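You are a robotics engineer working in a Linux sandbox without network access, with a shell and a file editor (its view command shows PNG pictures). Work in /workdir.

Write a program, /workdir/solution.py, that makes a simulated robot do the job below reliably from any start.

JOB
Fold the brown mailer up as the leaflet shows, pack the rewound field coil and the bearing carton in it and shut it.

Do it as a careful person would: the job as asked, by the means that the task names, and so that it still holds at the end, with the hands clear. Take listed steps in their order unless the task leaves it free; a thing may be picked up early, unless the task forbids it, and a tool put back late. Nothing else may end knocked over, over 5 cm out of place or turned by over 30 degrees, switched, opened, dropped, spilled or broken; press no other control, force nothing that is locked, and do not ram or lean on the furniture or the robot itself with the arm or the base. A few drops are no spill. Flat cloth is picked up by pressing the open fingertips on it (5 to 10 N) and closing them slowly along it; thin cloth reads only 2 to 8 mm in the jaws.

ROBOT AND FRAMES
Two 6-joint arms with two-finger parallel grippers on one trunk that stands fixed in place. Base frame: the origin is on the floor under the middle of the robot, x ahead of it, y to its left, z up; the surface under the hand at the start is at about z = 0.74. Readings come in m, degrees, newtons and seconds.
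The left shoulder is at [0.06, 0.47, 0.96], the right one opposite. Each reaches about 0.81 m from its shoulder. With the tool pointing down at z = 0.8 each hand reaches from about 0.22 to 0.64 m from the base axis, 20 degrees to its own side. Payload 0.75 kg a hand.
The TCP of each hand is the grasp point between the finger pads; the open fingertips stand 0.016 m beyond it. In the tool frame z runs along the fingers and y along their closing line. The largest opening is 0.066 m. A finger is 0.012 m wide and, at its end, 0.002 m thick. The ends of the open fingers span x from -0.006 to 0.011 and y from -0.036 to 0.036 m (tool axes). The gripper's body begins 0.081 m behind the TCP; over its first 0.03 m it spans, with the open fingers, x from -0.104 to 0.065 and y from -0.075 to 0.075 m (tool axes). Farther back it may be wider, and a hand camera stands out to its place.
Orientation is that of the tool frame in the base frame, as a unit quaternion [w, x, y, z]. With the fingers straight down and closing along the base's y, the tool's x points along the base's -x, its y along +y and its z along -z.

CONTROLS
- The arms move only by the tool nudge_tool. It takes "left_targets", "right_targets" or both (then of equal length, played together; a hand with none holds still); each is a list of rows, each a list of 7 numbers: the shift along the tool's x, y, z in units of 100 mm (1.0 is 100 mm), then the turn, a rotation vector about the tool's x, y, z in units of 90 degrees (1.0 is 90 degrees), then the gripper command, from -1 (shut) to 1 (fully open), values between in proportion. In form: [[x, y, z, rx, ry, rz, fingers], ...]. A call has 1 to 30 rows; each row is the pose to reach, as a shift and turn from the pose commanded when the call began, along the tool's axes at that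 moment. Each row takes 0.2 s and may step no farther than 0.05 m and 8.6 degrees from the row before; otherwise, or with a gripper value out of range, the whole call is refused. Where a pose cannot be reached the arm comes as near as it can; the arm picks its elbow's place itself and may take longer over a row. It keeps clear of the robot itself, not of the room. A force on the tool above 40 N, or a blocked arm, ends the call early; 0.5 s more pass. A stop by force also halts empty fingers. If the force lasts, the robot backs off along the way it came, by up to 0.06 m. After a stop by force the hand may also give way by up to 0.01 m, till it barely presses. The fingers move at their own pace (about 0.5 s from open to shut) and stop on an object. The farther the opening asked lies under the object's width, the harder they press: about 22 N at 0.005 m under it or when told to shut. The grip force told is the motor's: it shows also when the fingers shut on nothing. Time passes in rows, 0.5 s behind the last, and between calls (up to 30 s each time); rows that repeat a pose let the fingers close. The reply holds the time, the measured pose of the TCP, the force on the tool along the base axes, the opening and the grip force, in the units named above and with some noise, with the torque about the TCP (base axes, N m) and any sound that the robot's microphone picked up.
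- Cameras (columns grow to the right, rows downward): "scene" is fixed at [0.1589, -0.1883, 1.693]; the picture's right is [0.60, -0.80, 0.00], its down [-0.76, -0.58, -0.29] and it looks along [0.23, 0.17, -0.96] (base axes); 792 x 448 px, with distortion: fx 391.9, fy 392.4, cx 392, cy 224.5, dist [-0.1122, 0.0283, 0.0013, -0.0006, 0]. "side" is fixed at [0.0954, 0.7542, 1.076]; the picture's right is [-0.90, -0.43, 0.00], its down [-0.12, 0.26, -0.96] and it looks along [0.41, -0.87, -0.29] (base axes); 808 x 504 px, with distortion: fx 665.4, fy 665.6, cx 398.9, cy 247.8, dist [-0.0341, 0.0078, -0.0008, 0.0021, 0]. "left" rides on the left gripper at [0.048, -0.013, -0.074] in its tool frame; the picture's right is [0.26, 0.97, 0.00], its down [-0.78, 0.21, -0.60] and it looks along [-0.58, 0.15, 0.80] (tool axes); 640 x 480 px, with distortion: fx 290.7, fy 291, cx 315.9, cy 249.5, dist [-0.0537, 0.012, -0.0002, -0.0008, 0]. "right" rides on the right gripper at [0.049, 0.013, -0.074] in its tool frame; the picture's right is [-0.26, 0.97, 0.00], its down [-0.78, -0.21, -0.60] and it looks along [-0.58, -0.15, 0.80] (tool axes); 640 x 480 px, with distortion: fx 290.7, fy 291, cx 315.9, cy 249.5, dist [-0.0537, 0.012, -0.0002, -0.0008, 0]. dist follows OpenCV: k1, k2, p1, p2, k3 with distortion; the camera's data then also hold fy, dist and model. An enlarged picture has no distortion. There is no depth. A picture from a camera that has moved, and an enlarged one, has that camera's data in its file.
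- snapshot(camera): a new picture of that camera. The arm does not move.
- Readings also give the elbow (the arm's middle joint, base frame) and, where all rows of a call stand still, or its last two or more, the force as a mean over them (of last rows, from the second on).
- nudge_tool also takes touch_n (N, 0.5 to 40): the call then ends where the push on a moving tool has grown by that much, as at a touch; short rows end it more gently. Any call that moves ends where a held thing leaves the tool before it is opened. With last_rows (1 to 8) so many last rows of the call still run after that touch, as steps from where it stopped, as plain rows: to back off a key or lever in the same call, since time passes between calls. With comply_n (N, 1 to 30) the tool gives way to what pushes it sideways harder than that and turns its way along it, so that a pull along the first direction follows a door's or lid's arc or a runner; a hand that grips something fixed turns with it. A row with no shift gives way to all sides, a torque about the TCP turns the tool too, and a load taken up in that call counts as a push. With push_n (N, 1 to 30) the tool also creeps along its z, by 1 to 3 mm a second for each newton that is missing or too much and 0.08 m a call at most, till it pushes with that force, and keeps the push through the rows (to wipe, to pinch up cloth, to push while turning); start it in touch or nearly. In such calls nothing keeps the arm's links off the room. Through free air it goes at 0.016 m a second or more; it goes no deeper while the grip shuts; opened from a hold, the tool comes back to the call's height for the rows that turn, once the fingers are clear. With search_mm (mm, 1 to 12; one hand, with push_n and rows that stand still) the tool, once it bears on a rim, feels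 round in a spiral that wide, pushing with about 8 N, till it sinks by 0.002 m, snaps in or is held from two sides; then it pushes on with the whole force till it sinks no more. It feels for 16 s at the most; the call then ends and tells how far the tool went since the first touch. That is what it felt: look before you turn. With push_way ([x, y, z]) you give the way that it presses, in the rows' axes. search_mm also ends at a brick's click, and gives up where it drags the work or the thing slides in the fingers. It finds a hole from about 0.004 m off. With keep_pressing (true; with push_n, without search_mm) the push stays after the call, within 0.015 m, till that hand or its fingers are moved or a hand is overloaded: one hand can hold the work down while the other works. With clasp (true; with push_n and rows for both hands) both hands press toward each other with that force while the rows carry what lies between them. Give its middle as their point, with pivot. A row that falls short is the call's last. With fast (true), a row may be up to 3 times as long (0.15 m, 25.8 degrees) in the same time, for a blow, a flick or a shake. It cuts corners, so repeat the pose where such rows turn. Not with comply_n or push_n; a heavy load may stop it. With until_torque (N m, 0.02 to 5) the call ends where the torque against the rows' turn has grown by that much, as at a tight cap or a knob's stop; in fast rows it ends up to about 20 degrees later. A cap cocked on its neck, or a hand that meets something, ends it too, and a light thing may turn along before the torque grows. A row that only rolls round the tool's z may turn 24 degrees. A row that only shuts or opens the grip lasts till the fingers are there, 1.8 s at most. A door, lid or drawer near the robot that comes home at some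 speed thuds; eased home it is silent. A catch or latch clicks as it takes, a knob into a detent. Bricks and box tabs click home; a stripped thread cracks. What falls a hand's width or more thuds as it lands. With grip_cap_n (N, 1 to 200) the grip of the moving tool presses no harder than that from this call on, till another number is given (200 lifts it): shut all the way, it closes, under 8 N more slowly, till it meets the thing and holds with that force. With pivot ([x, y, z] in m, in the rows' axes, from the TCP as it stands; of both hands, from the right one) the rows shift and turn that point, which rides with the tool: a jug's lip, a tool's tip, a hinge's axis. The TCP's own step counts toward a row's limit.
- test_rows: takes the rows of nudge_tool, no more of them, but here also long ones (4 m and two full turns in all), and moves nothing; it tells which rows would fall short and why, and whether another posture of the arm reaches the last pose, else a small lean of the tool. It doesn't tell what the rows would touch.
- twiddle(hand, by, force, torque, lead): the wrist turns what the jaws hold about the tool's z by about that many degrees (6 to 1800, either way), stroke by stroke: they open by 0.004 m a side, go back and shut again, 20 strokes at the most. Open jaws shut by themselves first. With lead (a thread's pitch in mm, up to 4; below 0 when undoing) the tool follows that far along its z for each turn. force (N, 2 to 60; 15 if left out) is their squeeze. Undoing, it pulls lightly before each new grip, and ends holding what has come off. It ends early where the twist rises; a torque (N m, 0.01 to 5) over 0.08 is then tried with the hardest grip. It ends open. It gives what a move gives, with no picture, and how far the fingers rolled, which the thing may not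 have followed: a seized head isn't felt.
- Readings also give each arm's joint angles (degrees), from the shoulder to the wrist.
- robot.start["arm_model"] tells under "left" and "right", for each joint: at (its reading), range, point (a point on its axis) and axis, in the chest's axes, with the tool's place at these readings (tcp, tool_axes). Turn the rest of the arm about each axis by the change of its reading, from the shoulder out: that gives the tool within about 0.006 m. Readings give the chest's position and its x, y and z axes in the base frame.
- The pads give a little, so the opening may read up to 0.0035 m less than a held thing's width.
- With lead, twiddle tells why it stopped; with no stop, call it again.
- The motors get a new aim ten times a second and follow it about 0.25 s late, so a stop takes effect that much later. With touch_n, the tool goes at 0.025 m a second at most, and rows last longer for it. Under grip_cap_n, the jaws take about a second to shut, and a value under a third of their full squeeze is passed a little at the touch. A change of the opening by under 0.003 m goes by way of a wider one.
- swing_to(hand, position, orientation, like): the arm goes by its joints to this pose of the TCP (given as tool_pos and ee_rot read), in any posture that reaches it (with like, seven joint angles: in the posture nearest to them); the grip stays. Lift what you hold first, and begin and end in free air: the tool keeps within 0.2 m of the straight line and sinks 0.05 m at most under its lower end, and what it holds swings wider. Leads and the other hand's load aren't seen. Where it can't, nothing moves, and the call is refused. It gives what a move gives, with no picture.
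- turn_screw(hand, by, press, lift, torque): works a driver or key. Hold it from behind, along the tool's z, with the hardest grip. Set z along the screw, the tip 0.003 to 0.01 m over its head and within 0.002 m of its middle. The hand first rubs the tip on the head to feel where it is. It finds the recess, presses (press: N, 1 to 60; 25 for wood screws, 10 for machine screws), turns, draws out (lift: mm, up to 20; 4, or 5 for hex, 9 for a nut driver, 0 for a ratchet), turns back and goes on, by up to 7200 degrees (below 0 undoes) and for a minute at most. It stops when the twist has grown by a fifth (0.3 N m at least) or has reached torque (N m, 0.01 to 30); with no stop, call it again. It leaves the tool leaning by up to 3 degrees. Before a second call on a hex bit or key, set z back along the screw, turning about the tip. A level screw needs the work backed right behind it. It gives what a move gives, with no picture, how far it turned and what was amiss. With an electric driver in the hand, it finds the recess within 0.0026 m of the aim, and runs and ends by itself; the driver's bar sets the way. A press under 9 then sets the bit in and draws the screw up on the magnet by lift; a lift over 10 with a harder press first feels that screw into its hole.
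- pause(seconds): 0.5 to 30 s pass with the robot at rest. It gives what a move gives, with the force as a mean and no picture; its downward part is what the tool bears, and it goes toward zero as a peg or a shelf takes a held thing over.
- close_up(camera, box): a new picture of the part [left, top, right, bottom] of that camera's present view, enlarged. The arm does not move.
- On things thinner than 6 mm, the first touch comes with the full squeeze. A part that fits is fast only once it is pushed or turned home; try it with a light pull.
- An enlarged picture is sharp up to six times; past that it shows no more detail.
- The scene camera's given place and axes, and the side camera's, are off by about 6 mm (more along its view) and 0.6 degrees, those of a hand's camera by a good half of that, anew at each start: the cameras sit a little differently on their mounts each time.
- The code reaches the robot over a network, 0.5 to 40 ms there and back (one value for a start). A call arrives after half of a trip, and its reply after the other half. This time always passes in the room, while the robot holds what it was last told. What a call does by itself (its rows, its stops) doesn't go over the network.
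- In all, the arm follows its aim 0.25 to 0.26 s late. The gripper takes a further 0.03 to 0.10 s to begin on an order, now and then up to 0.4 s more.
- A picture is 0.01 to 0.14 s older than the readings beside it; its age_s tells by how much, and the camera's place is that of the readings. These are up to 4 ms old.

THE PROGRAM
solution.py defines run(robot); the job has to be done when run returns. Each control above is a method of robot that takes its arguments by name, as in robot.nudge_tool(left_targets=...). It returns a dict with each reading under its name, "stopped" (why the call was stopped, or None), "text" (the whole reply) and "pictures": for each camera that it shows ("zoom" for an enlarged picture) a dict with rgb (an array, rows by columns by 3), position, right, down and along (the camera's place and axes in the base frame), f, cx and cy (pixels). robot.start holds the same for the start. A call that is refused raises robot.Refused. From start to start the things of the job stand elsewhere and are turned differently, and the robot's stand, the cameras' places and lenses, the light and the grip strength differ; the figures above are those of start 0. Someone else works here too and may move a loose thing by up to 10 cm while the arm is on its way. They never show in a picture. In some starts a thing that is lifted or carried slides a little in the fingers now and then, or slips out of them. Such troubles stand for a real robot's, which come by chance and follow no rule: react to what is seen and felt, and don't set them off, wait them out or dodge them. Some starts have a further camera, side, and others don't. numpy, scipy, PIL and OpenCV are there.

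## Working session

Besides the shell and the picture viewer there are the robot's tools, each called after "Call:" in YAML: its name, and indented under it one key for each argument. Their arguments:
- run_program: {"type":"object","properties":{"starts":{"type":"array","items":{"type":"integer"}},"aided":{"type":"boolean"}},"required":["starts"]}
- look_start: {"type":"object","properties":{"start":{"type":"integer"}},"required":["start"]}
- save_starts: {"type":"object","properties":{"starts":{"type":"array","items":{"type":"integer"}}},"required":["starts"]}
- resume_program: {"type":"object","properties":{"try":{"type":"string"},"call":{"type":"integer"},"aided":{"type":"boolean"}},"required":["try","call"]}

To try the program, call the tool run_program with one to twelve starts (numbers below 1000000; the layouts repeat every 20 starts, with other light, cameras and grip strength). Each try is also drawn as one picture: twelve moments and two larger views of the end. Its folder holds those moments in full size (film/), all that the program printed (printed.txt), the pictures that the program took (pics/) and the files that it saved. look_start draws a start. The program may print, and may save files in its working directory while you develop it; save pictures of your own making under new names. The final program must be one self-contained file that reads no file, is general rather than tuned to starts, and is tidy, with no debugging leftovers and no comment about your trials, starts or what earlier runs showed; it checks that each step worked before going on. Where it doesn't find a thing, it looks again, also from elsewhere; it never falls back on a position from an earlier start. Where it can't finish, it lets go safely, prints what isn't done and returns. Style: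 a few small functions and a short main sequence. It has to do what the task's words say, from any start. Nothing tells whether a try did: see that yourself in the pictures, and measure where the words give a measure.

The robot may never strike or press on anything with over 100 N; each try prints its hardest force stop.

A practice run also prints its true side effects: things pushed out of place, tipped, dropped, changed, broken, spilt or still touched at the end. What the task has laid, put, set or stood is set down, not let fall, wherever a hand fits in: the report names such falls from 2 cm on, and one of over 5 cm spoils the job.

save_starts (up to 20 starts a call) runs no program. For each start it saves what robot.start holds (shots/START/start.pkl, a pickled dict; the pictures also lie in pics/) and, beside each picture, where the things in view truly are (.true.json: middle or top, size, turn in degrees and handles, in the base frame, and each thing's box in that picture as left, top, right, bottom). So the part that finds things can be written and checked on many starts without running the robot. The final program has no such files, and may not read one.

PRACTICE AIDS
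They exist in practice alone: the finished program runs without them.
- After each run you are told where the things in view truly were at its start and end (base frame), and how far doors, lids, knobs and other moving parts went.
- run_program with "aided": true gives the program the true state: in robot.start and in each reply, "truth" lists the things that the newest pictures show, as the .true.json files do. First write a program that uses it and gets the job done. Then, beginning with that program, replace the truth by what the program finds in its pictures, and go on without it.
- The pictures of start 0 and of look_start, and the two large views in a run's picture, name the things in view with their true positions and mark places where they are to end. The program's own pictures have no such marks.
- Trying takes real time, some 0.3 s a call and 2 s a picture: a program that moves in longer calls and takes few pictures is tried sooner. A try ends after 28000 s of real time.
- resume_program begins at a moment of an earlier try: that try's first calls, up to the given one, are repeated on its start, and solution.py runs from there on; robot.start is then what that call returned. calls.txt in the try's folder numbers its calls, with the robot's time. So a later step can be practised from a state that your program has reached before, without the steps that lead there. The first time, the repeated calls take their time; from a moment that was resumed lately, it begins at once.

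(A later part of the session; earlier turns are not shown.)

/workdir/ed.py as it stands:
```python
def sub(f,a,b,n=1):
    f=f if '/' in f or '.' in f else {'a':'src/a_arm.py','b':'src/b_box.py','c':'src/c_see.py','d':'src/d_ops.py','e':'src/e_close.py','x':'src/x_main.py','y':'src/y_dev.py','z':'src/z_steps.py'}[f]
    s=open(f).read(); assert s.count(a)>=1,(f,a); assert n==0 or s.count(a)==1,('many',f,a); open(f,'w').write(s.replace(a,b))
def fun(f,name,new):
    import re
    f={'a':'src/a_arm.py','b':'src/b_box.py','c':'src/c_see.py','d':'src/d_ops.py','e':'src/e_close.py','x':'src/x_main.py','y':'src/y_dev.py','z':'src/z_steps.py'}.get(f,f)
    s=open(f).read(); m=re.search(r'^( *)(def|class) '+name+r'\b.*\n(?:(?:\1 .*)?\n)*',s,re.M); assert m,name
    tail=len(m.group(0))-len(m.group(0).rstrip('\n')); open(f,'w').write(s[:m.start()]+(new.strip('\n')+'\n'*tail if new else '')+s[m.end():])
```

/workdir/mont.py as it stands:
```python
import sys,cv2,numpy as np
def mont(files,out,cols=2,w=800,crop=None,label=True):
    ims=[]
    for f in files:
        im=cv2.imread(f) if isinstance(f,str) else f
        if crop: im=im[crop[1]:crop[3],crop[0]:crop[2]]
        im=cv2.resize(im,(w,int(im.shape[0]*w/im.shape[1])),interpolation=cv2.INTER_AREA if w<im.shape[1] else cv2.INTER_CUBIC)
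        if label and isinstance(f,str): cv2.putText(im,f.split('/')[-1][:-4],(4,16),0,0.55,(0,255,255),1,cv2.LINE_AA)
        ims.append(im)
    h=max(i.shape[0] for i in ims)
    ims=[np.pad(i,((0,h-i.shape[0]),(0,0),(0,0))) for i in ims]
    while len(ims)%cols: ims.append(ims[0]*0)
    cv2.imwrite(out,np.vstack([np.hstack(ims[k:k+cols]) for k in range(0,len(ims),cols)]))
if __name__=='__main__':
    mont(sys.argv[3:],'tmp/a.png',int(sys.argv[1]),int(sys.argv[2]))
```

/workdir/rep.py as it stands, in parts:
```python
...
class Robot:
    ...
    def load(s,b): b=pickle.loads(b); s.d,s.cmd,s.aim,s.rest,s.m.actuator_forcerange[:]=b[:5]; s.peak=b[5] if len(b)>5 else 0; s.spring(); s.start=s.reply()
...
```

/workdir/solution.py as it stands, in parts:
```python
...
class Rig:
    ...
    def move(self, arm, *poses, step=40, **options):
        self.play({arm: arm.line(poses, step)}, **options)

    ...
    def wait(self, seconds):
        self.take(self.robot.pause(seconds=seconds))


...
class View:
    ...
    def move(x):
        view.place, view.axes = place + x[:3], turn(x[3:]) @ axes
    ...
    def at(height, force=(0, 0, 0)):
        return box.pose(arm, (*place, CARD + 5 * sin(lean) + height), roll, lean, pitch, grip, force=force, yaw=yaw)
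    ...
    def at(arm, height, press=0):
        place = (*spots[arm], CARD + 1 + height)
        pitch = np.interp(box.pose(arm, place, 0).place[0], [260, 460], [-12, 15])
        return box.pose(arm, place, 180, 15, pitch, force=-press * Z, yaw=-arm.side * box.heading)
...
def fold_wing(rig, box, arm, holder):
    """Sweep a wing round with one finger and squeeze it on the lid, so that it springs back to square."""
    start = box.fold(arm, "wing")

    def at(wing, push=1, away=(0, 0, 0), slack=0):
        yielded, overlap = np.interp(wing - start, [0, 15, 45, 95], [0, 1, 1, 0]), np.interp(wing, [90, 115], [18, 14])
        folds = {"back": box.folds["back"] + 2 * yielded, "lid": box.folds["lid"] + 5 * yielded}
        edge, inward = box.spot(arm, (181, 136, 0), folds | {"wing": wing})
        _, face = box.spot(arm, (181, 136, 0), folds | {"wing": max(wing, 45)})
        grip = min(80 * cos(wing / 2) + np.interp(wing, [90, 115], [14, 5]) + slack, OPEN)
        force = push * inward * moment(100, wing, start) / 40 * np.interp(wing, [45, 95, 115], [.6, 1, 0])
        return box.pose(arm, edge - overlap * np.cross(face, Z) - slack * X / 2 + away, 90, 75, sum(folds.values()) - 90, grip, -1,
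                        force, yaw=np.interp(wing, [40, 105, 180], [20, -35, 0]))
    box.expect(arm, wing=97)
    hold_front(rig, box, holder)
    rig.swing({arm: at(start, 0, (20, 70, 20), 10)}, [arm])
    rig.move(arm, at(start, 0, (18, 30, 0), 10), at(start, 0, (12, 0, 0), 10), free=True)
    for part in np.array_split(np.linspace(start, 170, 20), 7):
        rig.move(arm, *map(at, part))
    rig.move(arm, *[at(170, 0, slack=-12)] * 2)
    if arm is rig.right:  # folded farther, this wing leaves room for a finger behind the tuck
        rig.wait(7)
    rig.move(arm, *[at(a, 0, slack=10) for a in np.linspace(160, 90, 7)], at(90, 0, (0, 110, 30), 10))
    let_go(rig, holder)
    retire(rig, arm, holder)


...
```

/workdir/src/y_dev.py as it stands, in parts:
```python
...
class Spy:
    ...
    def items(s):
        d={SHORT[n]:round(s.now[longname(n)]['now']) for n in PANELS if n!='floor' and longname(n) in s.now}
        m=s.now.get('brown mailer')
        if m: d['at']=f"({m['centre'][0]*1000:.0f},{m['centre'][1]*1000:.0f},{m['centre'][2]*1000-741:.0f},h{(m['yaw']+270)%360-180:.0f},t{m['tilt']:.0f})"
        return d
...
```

View /workdir/tmp/a.png

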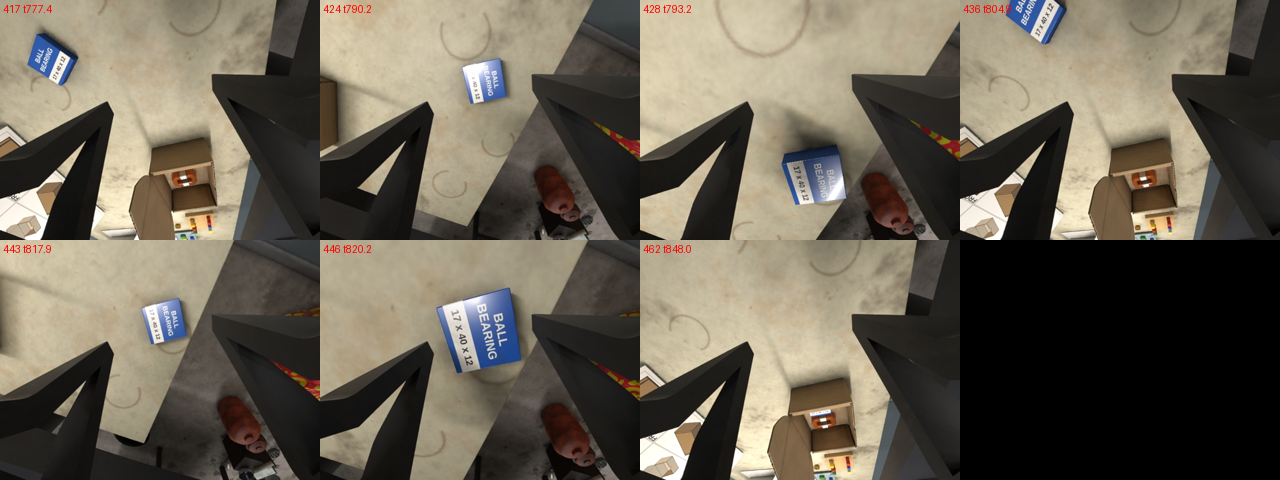

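```bash
cd /workdir; cat > tmp/w2.py <<'E'
import sys,pickle,glob,numpy as np
for d in sorted(glob.glob(sys.argv[1])):
    L=pickle.load(open(d+'/log.pkl','rb')); ck={k:pickle.load(open(d+f'/ck_{k}.pkl','rb'))['n'] for k in('crease','wingL','wingR')}
    s={}; out={'left':[],'right':[]}; F=[]
    for n,c,kw,r in L:
        for t in r.get('truth',[]):
            if 'now' in t: s[t['name'][13:]]=t['now']
        if n>ck['crease']:
            for side in out:
                v=round(s[side+' lid wing'])
                if v>88 and (not out[side] or out[side][-1][0]!=v): out[side].append((v,r['t']))
            if n>ck['wingL'] and (not F or F[-1]!=(round(s['front wall']),round(s['back wall']))): F.append((round(s['front wall']),round(s['back wall'])))
    print(d[-3:],*[side[0]+':'+' '.join(f"{v}@{t-o[0][1]:.0f}" for v,t in o) for side,o in out.items()],'\n    F/B',' '.join(f'{a}/{b}' for a,b in F))
E
python3 tmp/w2.py 'runs/05[34]_*' | cut -c1-260
```

```text
t21 l:105@0 122@1 149@3 166@4 172@5 92@8 r:104@0 124@1 149@3 168@4 172@5 103@23 104@68 103@71 104@72 103@75 
    F/B 84/91 85/91 86/91 85/91 84/91
t27 l:106@0 123@1 150@2 167@3 172@4 91@7 90@79 r:101@0 123@1 150@3 167@4 172@5 103@23 104@71 103@76 
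    F/B 85/91 85/90
t30 l:102@0 121@1 148@3 170@4 172@5 94@8 93@113 r:105@0 123@1 149@3 170@4 172@5 103@23 104@71 103@74 106@75 103@77 
    F/B 85/91 86/91 85/91 84/91 85/91 84/91 83/91
t31 l:106@0 124@1 150@2 167@3 172@4 92@7 91@132 r:102@0 119@1 147@3 166@4 172@5 103@23 104@73 103@74 104@76 105@76 103@78 
    F/B 84/91 85/91 86/91 85/91 84/91 83/91
t34 l:105@0 122@1 150@2 170@4 172@5 94@8 r:102@0 124@1 151@2 171@3 172@4 103@23 104@68 106@72 103@75 
    F/B 84/91 85/91 84/91 83/91 84/91
t37 l:100@0 119@1 145@2 166@4 172@4 90@7 r:102@0 124@1 151@2 167@4 172@5 103@23 104@76 103@80 111@81 112@81 103@83 
    F/B 85/89 85/90 84/90 85/90 84/90 84/91
t38 l:106@0 123@1 149@3 167@4 172@5 91@7 90@75 r:103@0 124@1 152@3 167@4 172@5 103@23 104@70 103@72 106@73 103@75 
    F/B 85/86 86/86 85/86 85/91 84/91
t46 l:105@0 124@1 150@3 167@4 172@10 101@13 r:101@0 122@1 150@3 166@4 172@5 103@23 104@73 103@74 104@76 103@77 
    F/B 84/90 84/91 86/91 85/91 84/91
729 l:107@0 125@1 150@3 168@4 172@5 93@8 r:104@0 122@1 150@3 167@4 172@5 103@15 102@51 103@61 104@64 109@66 102@68 
    F/B 85/90 86/90 85/90 85/91 84/91
013 l:106@0 122@1 148@3 167@4 172@5 92@8 r:103@0 122@1 150@3 168@4 172@5 102@15 103@64 102@65 107@66 102@68 
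    F/B 84/90 85/90 84/90 84/91 83/91
004 l:104@0 121@1 148@3 166@4 172@5 92@8 r:100@0 122@1 149@3 166@4 172@5 103@16 102@51 103@64 102@65 103@66 102@68 
    F/B 85/90 84/90 84/91
216 l:103@0 120@1 148@3 165@4 172@5 92@8 r:106@0 126@1 154@3 167@4 172@5 102@15 103@66 105@70 102@72 
    F/B 84/87 85/87 84/87 84/88 84/87 84/91 83/91 84/91
322 l:106@0 122@1 149@3 169@4 172@5 92@8 r:104@0 122@1 150@3 170@4 172@5 103@15 102@50 103@60 102@64 106@65 102@67 
    F/B 84/91 86/91 85/91 84/91
405 l:104@0 122@1 149@3 167@4 172@5 93@8 r:102@0 121@1 149@3 167@4 172@5 102@16 103@62 102@66 103@67 104@68 102@69 
    F/B 84/91 85/91 84/91 83/91
628 l:103@0 118@1 147@3 166@4 172@5 92@8 r:102@0 123@1 150@3 166@4 172@5 102@15 103@61 102@64 106@66 102@68 
    F/B 84/90 85/90 84/90 84/91
519 l:105@0 122@1 148@3 171@4 172@5 92@8 r:102@0 122@1 150@2 170@3 172@4 102@14 103@61 102@63 106@64 102@66 
    F/B 84/91 85/91 84/91 83/91
```

```bash
cd /workdir; python3 - <<'E'
import pickle,numpy as np
for d in 'runs/053_start46','runs/053_start38':
    L=pickle.load(open(d+'/log.pkl','rb')); n0=pickle.load(open(d+'/ck_crease.pkl','rb'))['n']; t0=None
    for n,c,kw,r in L:
        if n0+13<=n<=n0+19 and c=='nudge_tool':
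            rows=kw.get('left_targets'); print(n,round(r['t'],1),len(rows),np.round(rows[-1],2),round(r['left_opening']*1000,1),np.round(r['left_joint angles']).astype(int))
E
for s in 2341 6830 11315 1200; do awk 'NR>1{d=$2-p; p=$2; a[NR]=sprintf("%.1f%s",d,substr($4,1,1)=="n"?"":substr($4,1,1))} END{for(i=NR-82;i<NR-68;i++) printf "%s ",a[i]; print ""}' runs/055_start$s/calls.txt; done
```

```text
480 988.2 5 [-0.12  0.11  0.28  0.23 -0.02  0.03  0.9 ] 63.0 [  23   44    0   91 -104  -82   44]
481 989.3 3 [-0.06 -0.02  0.05 -0.05  0.01 -0.    0.26] 41.7 [  24   42    0   95 -101  -78   42]
482 991.0 3 [-0.01  0.05  0.03 -0.13  0.   -0.04 -0.27] 24.1 [ 26  38   0 105 -89 -68  38]
483 992.5 2 [-0.    0.04  0.01 -0.09  0.   -0.03 -0.64] 12.2 [ 27  35   0 111 -80 -63  34]
484 998.2 2 [ 0. -0. -0.  0.  0. -0. -1.] 7.6 [ 27  35   0 111 -79 -63  33]
485 1001.0 11 [ 0.1  -0.16 -1.4   0.19 -0.    0.06  1.  ] 66.1 [   8   32    0  109 -110  -85   36]
1.4 1.1 1.1 1.1 1.1 1.1 1.7 1.4 5.7 2.7 0.8 1.2 1.9 6.5 
1.7 2.1 1.1 1.3 1.5 5.7 2.8 0.8 1.2 1.9 6.6 3.0 0.0s 0.1s 
2.1 1.1 1.6 0.9 5.7 2.7 0.8 1.1 1.9 6.7 2.5 0.0s 0.1s 1.9 
0.7 5.2 1.3 1.1 1.1 1.6 1.5 1.1 1.1 1.5 0.9 2.7 1.0 1.1 Traceback (most recent call last):
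  File "<stdin>", line 6, in <module>
TypeError: object of type 'NoneType' has no len()
```

```bash
cd /workdir; awk '/== wingR/,0' runs/054_start377004/lines.txt | cut -c1-190; cat sim.py | head -40 | cut -c1-220
```

```text
== wingR 603
604 t1192 R29 tip(28,-186,197.1) e(0.2,1.1,-0.8) op35.7 | 
606 t1194 R5 tip(27,-68,197.2) e(-0.7,-0.7,-0.8) op35.7 | 
607 t1195 R2 tip(28,-67,198.0) e(0.3,0.0,-0.0) op1.7 | L=-2 T=53 at=(352,43,1,h0,t0)
608 t1196 R2 tip(28,-67,198.0) e(0.4,0.1,-0.0) op1.7 | T=54
609 t1198 R8 tip(-33,-69,167.3) e(-3.0,-1.4,-3.1) op1.8 | L=26 T=55 rw=102 at=(351,43,0,h1,t0)
610 t1201 R12 tip(-65,-68,118.1) e(-0.6,-1.1,-0.0) op1.7 | L=50 T=64
611 t1202 L5 tip(21,81,173.9) e(-1.3,0.6,0.7) op0.0 | 
612 t1204 L5 tip(17,0,110.9) e(0.1,0.3,0.7) op0.0 | 
613 t1205 L3 tip(13,0,102.6) e(0.0,0.2,-0.6) op0.0 | T=63
614 t1207 L5 tip(12,1,101.2) e(0.7,0.9,-0.9) op0.0 R5 tip(-54,-66,99.7) e(-2.9,0.6,-2.2) op1.7 | L=52 T=91 at=(351,44,0,h1,t0)
615 t1208 L1 tip(14,2,102.6) e(2.0,1.6,0.5) op0.0 R1 tip(-52,-66,102.4) e(-1.6,1.4,0.4) op1.7 | L=50 T=92 at=(352,44,0,h0,t0)
616 t1209 L3 tip(14,3,99.5) e(4.0,3.4,-0.3) op0.0 R3 tip(-42,-65,90.8) e(-1.5,1.7,-1.9) op2.1 | L=55 T=104 at=(355,46,1,h2,t0)
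617 t1210 L3 tip(10,3,92.7) e(6.0,3.2,2.4) op0.0 R3 tip(-43,-66,76.5) e(1.9,1.1,2.5) op2.2 | L=63 T=105 rw=103 at=(355,46,1,h3,t0)
618 t1211 L1 tip(9,3,90.9) e(5.4,2.7,0.6) op0.0 R1 tip(-44,-66,72.4) e(1.4,0.8,-1.6) op2.4 | L=65 T=104 at=(355,46,0,h3,t0)
619 t1212 R2 tip(-51,-67,73.4) e(0.4,-0.1,-1.5) op1.9 | T=99 rw=102 at=(353,44,0,h2,t0)
620 t1213 R2 tip(-53,-66,74.3) e(-1.4,1.1,-0.7) op7.7 | rw=103 rt=83 ri=96
621 t1214 L1 tip(7,1,90.2) e(3.2,1.4,0.5) op0.0 | 
622 t1215 R4 tip(-49,-186,114.9) e(2.4,0.7,-0.1) op8.0 | rw=102 at=(351,43,0,h2,t0)
623 t1217 L6 tip(-0,1,70.9) e(1.4,0.8,-2.2) op0.0 | L=86 T=92
624 t1217 L1 tip(-1,2,70.4) e(0.8,1.4,-2.7) op0.0 | L=87
625 t1218 L1 tip(-2,2,70.6) e(-0.1,2.2,-2.6) op0.0 | 
626 t1219 L1 tip(-2,3,71.1) e(-1.0,3.0,-2.0) op0.0 | at=(350,44,0,h2,t0)
627 t1220 L3 tip(-3,4,65.7) e(-0.6,3.7,1.7) op0.0 | L=91 T=88
628 t1236 | 
629 t1236 L2 tip(-1,2,73.1) e(0.6,1.4,1.2) op0.0 | at=(351,44,0,h2,t0)
630 t1238 L4 tip(-1,1,154.2) e(0.9,0.6,2.2) op0.0 | 
631 t1244 L30 tip(-1,232,149.7) e(0.0,1.3,5.3) op65.7 R30 tip(-1,-274,143.2) e(1.0,0.7,-1.2) op65.5 | 
634 t1246 L7 tip(-98,137,266.2) e(1.4,-0.9,1.8) op65.7 R7 tip(-101,-138,265.6) e(-0.7,-1.3,1.1) op65.5 | 
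637 t1249 L8 tip(-1,230,145.0) e(-0.3,-0.6,0.6) op65.7 R8 tip(-3,-275,144.8) e(-1.2,-0.5,0.4) op65.5 | 
-- look 637 lid (351,44,2) F=85 B=91 L=92 T=85 lfe=90 lbe=90 lw=92 lo=90 lt=88 li=91 rfe=90 rbe=90 rw=92 ro=90 rt=89 ri=90 m[0.8  0.82] ERR rw-10 rt+6 ri-6 coil[364  76] rton[360  14]
== lid 637
"""python3 sim.py first last [k=v ...]: run steps in the replica"""
import sys,glob,pickle,os,numpy as np,cv2,traceback,rep
from mont import mont
src=''.join(open(f).read() for f in sorted(glob.glob('/workdir/src/*.py'))); open('/tmp/dev.py','w').write(src)
G={}; exec(compile(src,'/tmp/dev.py','exec'),G)
opt=dict((a.split('=')[0],eval(a.split('=',1)[1])) for a in sys.argv[3:]); film=opt.pop('film',None); views=opt.pop('views',((215,25),)); span=opt.pop('span',.42); tag=opt.pop('tag','a'); G['VERBOSE']=opt.pop('v',1); rng
G['OPT'].update(opt); r=rep.Robot(**opt); r.film=film; r.views=views; r.span=span
names=[n for n,_ in G['STEPS']]; a,b=names.index(sys.argv[1]),names.index(sys.argv[2]); blob=None
fresh=opt.get('set') is not None
if a and not fresh: w,blob=pickle.load(open(f'/workdir/tmp/ck_{frm}_{names[a-1]}.pkl','rb')); r.load(w)
rig,box=G['revive'](r,blob); rig.robot.diff()
if a and fresh: G['warm'](rig,box); r.shots=[]
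try:
    for n,f in G['STEPS'][a:b+1]:
        t=r.d.time; r.seen={}; r.near={}; r.low=[np.array([[0,0,999.]])]; r.q4=180; f(rig,box)
        print(f'== {n} {r.d.time-t:.0f}s q4>{r.q4:.0f}',rig.robot.state(),'\n   ','; '.join(f"{k.replace('left','L').replace('right','R').replace('finger','f')} {v:.1f}" for k,v in r.seen.items() if v>.02),'\n    near:',
        pickle.dump((r.save(),G['dump'](rig,box,n)),open(f'/workdir/tmp/ck_{tag}_{n}.pkl','wb'))
except Exception: traceback.print_exc(limit=-4); print({k:round(float(v),1) for k,v in r.seen.items() if v>.02}); r.shot('fail')
S=r.shots if rng is None else r.shots[slice(*rng)]
if len(S)>12: S=[S[int(i)] for i in np.linspace(0,len(S)-1,12)]
mont(S,'/workdir/tmp/a.png',min(len(S),4),330)
```

```bash
cd /workdir; cat > tmp/e.py <<'E'
from ed import *
sub('e','''    rig.move(arm, *[at(170, 0, slack=-12)] * 2)
    if arm is rig.right:  # folded farther, this wing leaves room for a finger behind the tuck
        rig.wait(7)
''','''    rig.move(arm, at(170, 0, (0, 0, 1.5), -12), at(170, 0, slack=-12))
''')
E
PYTHONPATH=. python3 tmp/e.py; python3 mk.py warm lid
```

```text
(no output)
```

Call:
run_program:
  starts: [14660,15782,16904,18029]
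  aided: true

```text
start 14660: the program ran to its end; ended at 1188 s after 695 calls; force stops 0; side effects: none; picture: runs/056_start14660/film.png
truly, at the start (base frame, m): brown mailer middle [0.349, 0.038, 0.741], turned -70.0 degrees; rewound field coil middle [0.471, -0.202, 0.748], turned -18.0 degrees; brown mailer inside top [0.353, 0.039, 0.743], turned -70.0 degrees; bearing carton middle [0.356, -0.248, 0.748], turned -115.0 degrees; brown mailer left outer wall middle [0.306, 0.155, 0.741], turned to -0.0 degrees (shut 90.0, open 0.0); brown mailer right front ear middle [0.308, -0.1, 0.741], turned to -0.0 degrees (shut 90.0, open 0.0); brown mailer left back ear middle [0.391, 0.176, 0.741], turned to 0.0 degrees (shut 90.0, open 0.0); brown mailer back wall middle [0.432, 0.068, 0.741], turned to -0.0 degrees (shut 90.0, open 0.0); brown mailer left wall top middle [0.294, 0.188, 0.741], turned to 0.0 degrees (shut 90.0, open 0.0); brown mailer left front ear middle [0.228, 0.115, 0.741], turned to -0.0 degrees (shut 90.0, open 0.0); brown mailer right wall top middle [0.405, -0.112, 0.741], turned to 0.0 degrees (shut 90.0, open 0.0); brown mailer right inner wall middle [0.417, -0.144, 0.741], turned to 0.0 degrees (shut 90.0, open 0.0); brown mailer front wall middle [0.267, 0.007, 0.741], turned to 0.0 degrees (shut 90.0, open 0.0); brown mailer right outer wall middle [0.393, -0.08, 0.741], turned to -0.0 degrees (shut 90.0, open 0.0); brown mailer left inner wall middle [0.282, 0.22, 0.741], turned to 0.0 degrees (shut 90.0, open 0.0); brown mailer left lid wing middle [0.477, 0.197, 0.741], turned to 0.0 degrees (shut 90.0, open 0.0)
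truly, at the end (base frame, m): brown mailer middle [0.348, 0.04, 0.741], turned -91.0 degrees; rewound field coil middle [0.471, -0.202, 0.748], turned -18.0 degrees; brown mailer inside top [0.352, 0.04, 0.743], turned -91.0 degrees; bearing carton middle [0.356, -0.248, 0.748], turned -115.0 degrees; brown mailer left wall top middle [0.35, 0.173, 0.794], turned to 33.2 degrees (shut 90.0, open 0.0); brown mailer left inner wall middle [0.35, 0.145, 0.809], turned to 74.1 degrees (shut 90.0, open 0.0); yellow pilot lamp middle [0.37, 0.351, 0.763], turned -90.0 degrees; brown mailer left lid wing middle [0.436, 0.144, 0.856], turned to 1.2 degrees (shut 90.0, open 0.0); red link plug middle [0.31, 0.349, 0.762], turned -90.0 degrees; brown mailer right inner wall middle [0.344, -0.154, 0.744], turned to 0.9 degrees (shut 90.0, open 0.0); brown mailer left outer wall middle [0.35, 0.153, 0.766], turned to 51.0 degrees (shut 90.0, open 0.0); red pilot lamp middle [0.37, 0.395, 0.763], turned -90.0 degrees; blue link plug middle [0.31, 0.395, 0.762], turned -90.0 degrees; brown mailer left back ear middle [0.39, 0.131, 0.777], turned to 87.1 degrees (shut 90.0, open 0.0); brown mailer left front ear middle [0.316, 0.131, 0.773], turned to 89.4 degrees (shut 90.0, open 0.0); brown mailer right lid wing middle [0.433, -0.067, 0.856], turned to 0.6 degrees (shut 90.0, open 0.0)
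truly, parts that move: brown mailer left outer wall turns from 90 (shut) to 0 (open) degrees: -0 at the start, -0.4 to 91.1 on the way, 51 at the end; brown mailer right front ear turns from 90 (shut) to 0 (open) degrees: -0 at the start, -24.6 to 151.2 on the way, 89.6 at the end; brown mailer left back ear turns from 90 (shut) to 0 (open) degrees: 0 at the start, -27.8 to 146.6 on the way, 87.1 at the end; brown mailer back wall turns from 90 (shut) to 0 (open) degrees: -0 at the start, -0 to 142.3 on the way, 74.9 at the end; brown mailer left wall top turns from 90 (shut) to 0 (open) degrees: 0 at the start, -0.6 to 66.4 on the way, 33.2 at the end; brown mailer left front ear turns from 90 (shut) to 0 (open) degrees: -0 at the start, -24.6 to 150.3 on the way, 89.4 at the end; brown mailer right wall top turns from 90 (shut) to 0 (open) degrees: 0 at the start, 0 to 2.2 on the way, 0.9 at the end; brown mailer right inner wall turns from 90 (shut) to 0 (open) degrees: 0 at the start, -0.1 to 1.2 on the way, 0.9 at the end
cal True
STOP 82 front row 1 (left hand): th ded pose i []
STOP 83 front row 1 (left hand): th ded pose i []
## 241 fold_ears a place is out of the left arm's reach
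STOP 274 earsL   ["row 1 (row 1: the arm would meet the robot's body;"]
## 274 fold_ears right hand out of reach, approached as far as the 
STOP 289 earsL   ["row 1 (row 1: the arm would meet the robot's body;"]
## 289 fold_ears right hand out of reach, approached as far as the 
STOP 304 earsL   ["row 1 (row 1: the arm would meet the robot's body;"]
## 304 fold_ears right hand out of reach, approached as far as the 
STOP 319 earsL   ["row 1 (row 1: the arm would meet the robot's body;"]
## 319 fold_ears right hand out of reach, approached as far as the 
FAIL could not roll the left wall in
last done: earsR moves: warm front front front front front back back back earsL earsL earsL earsL earsL earsL earsL earsL earsL earsL earsL earsL earsR earsR sideL sideL sideL sideL sideL sideL sideL sideL

start 15782: the program ran to its end; ended at 1036 s after 572 calls; force stops 0; side effects: none; picture: runs/056_start15782/film.png
truly, at the start (base frame, m): brown mailer middle [0.35, 0.012, 0.741], turned -71.0 degrees; rewound field coil middle [0.318, -0.228, 0.748], turned -27.0 degrees; brown mailer inside top [0.353, 0.013, 0.743], turned -71.0 degrees; bearing carton middle [0.516, -0.27, 0.748], turned 117.0 degrees; brown mailer left outer wall middle [0.309, 0.13, 0.741], turned to -0.0 degrees (shut 90.0, open 0.0); brown mailer back wall middle [0.433, 0.04, 0.741], turned to -0.0 degrees (shut 90.0, open 0.0); brown mailer left back ear middle [0.395, 0.149, 0.741], turned to 0.0 degrees (shut 90.0, open 0.0); brown mailer left wall top middle [0.298, 0.163, 0.741], turned to 0.0 degrees (shut 90.0, open 0.0); brown mailer front wall middle [0.266, -0.016, 0.741], turned to 0.0 degrees (shut 90.0, open 0.0); brown mailer left front ear middle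 [0.231, 0.093, 0.741], turned to -0.0 degrees (shut 90.0, open 0.0); brown mailer left inner wall middle [0.287, 0.196, 0.741], turned to 0.0 degrees (shut 90.0, open 0.0); brown mailer right inner wall middle [0.412, -0.172, 0.741], turned to 0.0 degrees (shut 90.0, open 0.0); brown mailer lid middle [0.515, 0.068, 0.741], turned to -0.0 degrees (shut 90.0, open 0.0); brown mailer left lid wing middle [0.481, 0.168, 0.741], turned to 0.0 degrees (shut 90.0, open 0.0); brown mailer right outer wall middle [0.39, -0.106, 0.741], turned to -0.0 degrees (shut 90.0, open 0.0); brown mailer right back ear middle [0.468, -0.069, 0.741], turned to 0.0 degrees (shut 90.0, open 0.0)
truly, at the end (base frame, m): brown mailer middle [0.336, 0.038, 0.741], turned -81.0 degrees; rewound field coil middle [0.338, 0.071, 0.751], turned -169.0 degrees; brown mailer inside top [0.34, 0.039, 0.743], turned -81.0 degrees; bearing carton middle [0.349, 0.01, 0.751], turned -169.0 degrees; red link plug middle [0.31, 0.349, 0.762], turned -90.0 degrees; yellow pilot lamp middle [0.37, 0.351, 0.763], turned -90.0 degrees; brown mailer left wall top middle [0.322, 0.127, 0.805], turned to 84.4 degrees (shut 90.0, open 0.0); red pilot lamp middle [0.37, 0.395, 0.763], turned -90.0 degrees; blue link plug middle [0.31, 0.395, 0.762], turned -90.0 degrees; brown mailer left back ear middle [0.353, 0.132, 0.772], turned to 89.5 degrees (shut 90.0, open 0.0); brown mailer left outer wall middle [0.321, 0.13, 0.773], turned to 89.6 degrees (shut 90.0, open 0.0); brown mailer left lid wing middle [0.326, 0.119, 0.779], turned to 91.0 degrees (shut 90.0, open 0.0); brown mailer left inner wall middle [0.322, 0.123, 0.774], turned to 94.9 degrees (shut 90.0, open 0.0); lamp block middle [0.34, 0.395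, 0.747], turned -90.0 degrees; brown mailer left front ear middle [0.287, 0.121, 0.774], turned to 89.8 degrees (shut 90.0, open 0.0); brown mailer right wall top middle [0.351, -0.051, 0.805], turned to 82.5 degrees (shut 90.0, open 0.0)
truly, parts that move: brown mailer left outer wall turns from 90 (shut) to 0 (open) degrees: -0 at the start, -0 to 90.5 on the way, 89.6 at the end; brown mailer back wall turns from 90 (shut) to 0 (open) degrees: -0 at the start, -0 to 134.8 on the way, 89.2 at the end; brown mailer left back ear turns from 90 (shut) to 0 (open) degrees: 0 at the start, -41.9 to 151 on the way, 89.5 at the end; brown mailer left wall top turns from 90 (shut) to 0 (open) degrees: 0 at the start, -0.6 to 91.4 on the way, 84.4 at the end; brown mailer front wall turns from 90 (shut) to 0 (open) degrees: 0 at the start, 0 to 146.6 on the way, 83.4 at the end; brown mailer left front ear turns from 90 (shut) to 0 (open) degrees: -0 at the start, -27.9 to 152.1 on the way, 89.8 at the end; brown mailer left inner wall turns from 90 (shut) to 0 (open) degrees: 0 at the start, 0 to 111.7 on the way, 94.9 at the end; brown mailer right inner wall turns from 90 (shut) to 0 (open) degrees: 0 at the start, 0 to 106.8 on the way, 96.7 at the end
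cal True
last done: lid moves: warm front front front front front back back back earsL earsL earsR sideL sideL sideR sideR coil carton crease wingL wingR lid

start 16904: the program ran to its end; ended at 1032 s after 572 calls; force stops 0; side effects: none; picture: runs/056_start16904/film.png
truly, at the start (base frame, m): brown mailer middle [0.412, 0.117, 0.741], turned -58.0 degrees; rewound field coil middle [0.37, -0.232, 0.748], turned -41.0 degrees; brown mailer inside top [0.416, 0.119, 0.743], turned -58.0 degrees; bearing carton middle [0.576, -0.221, 0.748], turned 27.0 degrees; brown mailer front wall middle [0.338, 0.07, 0.741], turned to 0.0 degrees (shut 90.0, open 0.0); brown mailer left front ear middle [0.278, 0.168, 0.741], turned to -0.0 degrees (shut 90.0, open 0.0); brown mailer left outer wall middle [0.346, 0.223, 0.741], turned to -0.0 degrees (shut 90.0, open 0.0); brown mailer left wall top middle [0.327, 0.252, 0.741], turned to 0.0 degrees (shut 90.0, open 0.0); brown mailer left inner wall middle [0.309, 0.281, 0.741], turned to 0.0 degrees (shut 90.0, open 0.0); brown mailer back wall middle [0.487, 0.164, 0.741], turned to -0.0 degrees (shut 90.0, open 0.0); brown mailer left back ear middle [0.424, 0.261, 0.741], turned to 0.0 degrees (shut 90.0, open 0.0); brown mailer right front ear middle [0.401, -0.026, 0.741], turned to -0.0 degrees (shut 90.0, open 0.0); brown mailer right outer wall middle [0.479, 0.012, 0.741], turned to -0.0 degrees (shut 90.0, open 0.0); brown mailer right wall top middle [0.498, -0.018, 0.741], turned to 0.0 degrees (shut 90.0, open 0.0); brown mailer right back ear middle [0.547, 0.066, 0.741], turned to 0.0 degrees (shut 90.0, open 0.0); brown mailer left lid wing middle [0.504, 0.3, 0.741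], turned to 0.0 degrees (shut 90.0, open 0.0)
truly, at the end (base frame, m): brown mailer middle [0.342, 0.035, 0.741], turned -81.0 degrees; rewound field coil middle [0.342, 0.069, 0.751], turned -170.0 degrees; brown mailer inside top [0.346, 0.036, 0.743], turned -81.0 degrees; bearing carton middle [0.353, 0.008, 0.751], turned 100.0 degrees; brown mailer left wall top middle [0.327, 0.124, 0.804], turned to 92.2 degrees (shut 90.0, open 0.0); red link plug middle [0.36, 0.399, 0.762], turned -90.0 degrees; brown mailer left back ear middle [0.359, 0.129, 0.772], turned to 89.5 degrees (shut 90.0, open 0.0); brown mailer left outer wall middle [0.327, 0.128, 0.773], turned to 89.5 degrees (shut 90.0, open 0.0); brown mailer left inner wall middle [0.328, 0.121, 0.773], turned to 87.1 degrees (shut 90.0, open 0.0); brown mailer left lid wing middle [0.333, 0.115, 0.779], turned to 94.9 degrees (shut 90.0, open 0.0); brown mailer right wall top middle [0.357, -0.054, 0.805], turned to 86.8 degrees (shut 90.0, open 0.0); yellow pilot lamp middle [0.42, 0.401, 0.763], turned -90.0 degrees; brown mailer left front ear middle [0.293, 0.119, 0.774], turned to 89.5 degrees (shut 90.0, open 0.0); brown mailer right front ear middle [0.323, -0.059, 0.774], turned to 89.5 degrees (shut 90.0, open 0.0); brown mailer right outer wall middle [0.358, -0.057, 0.773], turned to 89.5 degrees (shut 90.0, open 0.0); brown mailer right inner wall middle [0.357, -0.05, 0.774], turned to 92.5 degrees (shut 90.0, open 0.0)
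truly, parts that move: brown mailer front wall turns from 90 (shut) to 0 (open) degrees: 0 at the start, 0 to 145.2 on the way, 84.4 at the end; brown mailer left front ear turns from 90 (shut) to 0 (open) degrees: -0 at the start, -24.3 to 150 on the way, 89.5 at the end; brown mailer left outer wall turns from 90 (shut) to 0 (open) degrees: -0 at the start, -0 to 91.2 on the way, 89.5 at the end; brown mailer left wall top turns from 90 (shut) to 0 (open) degrees: 0 at the start, -0.4 to 99.7 on the way, 92.2 at the end; brown mailer left inner wall turns from 90 (shut) to 0 (open) degrees: 0 at the start, 0 to 104.6 on the way, 87.1 at the end; brown mailer back wall turns from 90 (shut) to 0 (open) degrees: -0 at the start, -0.1 to 134.3 on the way, 88.8 at the end; brown mailer left back ear turns from 90 (shut) to 0 (open) degrees: 0 at the start, -27.8 to 148 on the way, 89.5 at the end; brown mailer right front ear turns from 90 (shut) to 0 (open) degrees: -0 at the start, -24.3 to 147.5 on the way, 89.5 at the end
cal True
last done: lid moves: warm front front front front front front back back back earsL earsL earsR sideL sideL sideR sideR coil carton crease wingL wingR lid

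start 18029: the program ran to its end; ended at 1043 s after 571 calls; force stops 0; side effects: none; picture: runs/056_start18029/film.png
truly, at the start (base frame, m): brown mailer middle [0.359, 0.019, 0.741], turned -63.0 degrees; rewound field coil middle [0.416, -0.328, 0.748], turned -153.0 degrees; brown mailer inside top [0.363, 0.021, 0.743], turned -63.0 degrees; bearing carton middle [0.573, -0.227, 0.748], turned -112.0 degrees; brown mailer left outer wall middle [0.302, 0.13, 0.741], turned to -0.0 degrees (shut 90.0, open 0.0); brown mailer back wall middle [0.438, 0.059, 0.741], turned to -0.0 degrees (shut 90.0, open 0.0); brown mailer left back ear middle [0.384, 0.161, 0.741], turned to 0.0 degrees (shut 90.0, open 0.0); brown mailer left wall top middle [0.286, 0.161, 0.741], turned to 0.0 degrees (shut 90.0, open 0.0); brown mailer front wall middle [0.281, -0.021, 0.741], turned to 0.0 degrees (shut 90.0, open 0.0); brown mailer left front ear middle [0.23, 0.082, 0.741], turned to -0.0 degrees (shut 90.0, open 0.0); brown mailer left inner wall middle [0.271, 0.192, 0.741], turned to 0.0 degrees (shut 90.0, open 0.0); brown mailer lid middle [0.515, 0.099, 0.741], turned to -0.0 degrees (shut 90.0, open 0.0); brown mailer left lid wing middle [0.467, 0.193, 0.741], turned to 0.0 degrees (shut 90.0, open 0.0); brown mailer right outer wall middle [0.417, -0.092, 0.741], turned to -0.0 degrees (shut 90.0, open 0.0); brown mailer right back ear middle [0.489, -0.044, 0.741], turned to 0.0 degrees (shut 90.0, open 0.0); brown mailer right front ear middle [0.335, -0.123, 0.741], turned to -0.0 degrees (shut 90.0, open 0.0)
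truly, at the end (base frame, m): brown mailer middle [0.356, 0.034, 0.741], turned -83.0 degrees; rewound field coil middle [0.361, 0.068, 0.751], turned 7.0 degrees; brown mailer inside top [0.36, 0.034, 0.743], turned -83.0 degrees; bearing carton middle [0.368, 0.007, 0.751], turned -79.0 degrees; red link plug middle [0.36, 0.299, 0.762], turned -90.0 degrees; yellow pilot lamp middle [0.42, 0.301, 0.763], turned -90.0 degrees; blue link plug middle [0.36, 0.345, 0.762], turned -90.0 degrees; red pilot lamp middle [0.42, 0.345, 0.763], turned -90.0 degrees; lamp block middle [0.39, 0.345, 0.747], turned -90.0 degrees; brown mailer left wall top middle [0.344, 0.123, 0.805], turned to 86.2 degrees (shut 90.0, open 0.0); yellow link plug middle [0.36, 0.391, 0.762], turned -90.0 degrees; green pilot lamp middle [0.42, 0.389, 0.763], turned -90.0 degrees; brown mailer left outer wall middle [0.344, 0.126, 0.773], turned to 89.6 degrees (shut 90.0, open 0.0); brown mailer left back ear middle [0.375, 0.127, 0.772], turned to 89.5 degrees (shut 90.0, open 0.0); brown mailer left lid wing middle [0.347, 0.115, 0.779], turned to 90.6 degrees (shut 90.0, open 0.0); brown mailer left inner wall middle [0.345, 0.119, 0.774], turned to 93.1 degrees (shut 90.0, open 0.0)
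truly, parts that move: brown mailer left outer wall turns from 90 (shut) to 0 (open) degrees: -0 at the start, -0 to 91.2 on the way, 89.6 at the end; brown mailer back wall turns from 90 (shut) to 0 (open) degrees: -0 at the start, -0 to 107.2 on the way, 90.2 at the end; brown mailer left back ear turns from 90 (shut) to 0 (open) degrees: 0 at the start, -20.4 to 145.1 on the way, 89.5 at the end; brown mailer left wall top turns from 90 (shut) to 0 (open) degrees: 0 at the start, -0.4 to 99.2 on the way, 86.2 at the end; brown mailer front wall turns from 90 (shut) to 0 (open) degrees: 0 at the start, 0 to 145.1 on the way, 83.6 at the end; brown mailer left front ear turns from 90 (shut) to 0 (open) degrees: -0 at the start, -24 to 148.5 on the way, 89.7 at the end; brown mailer left inner wall turns from 90 (shut) to 0 (open) degrees: 0 at the start, 0 to 109.5 on the way, 93.1 at the end; brown mailer lid turns from 90 (shut) to 0 (open) degrees: -0 at the start, -2 to 92.2 on the way, 92.2 at the end
cal True
last done: lid moves: warm front front front front front back back back earsL earsL earsR sideL sideL sideR sideR coil carton crease wingL wingL wingR lid
```

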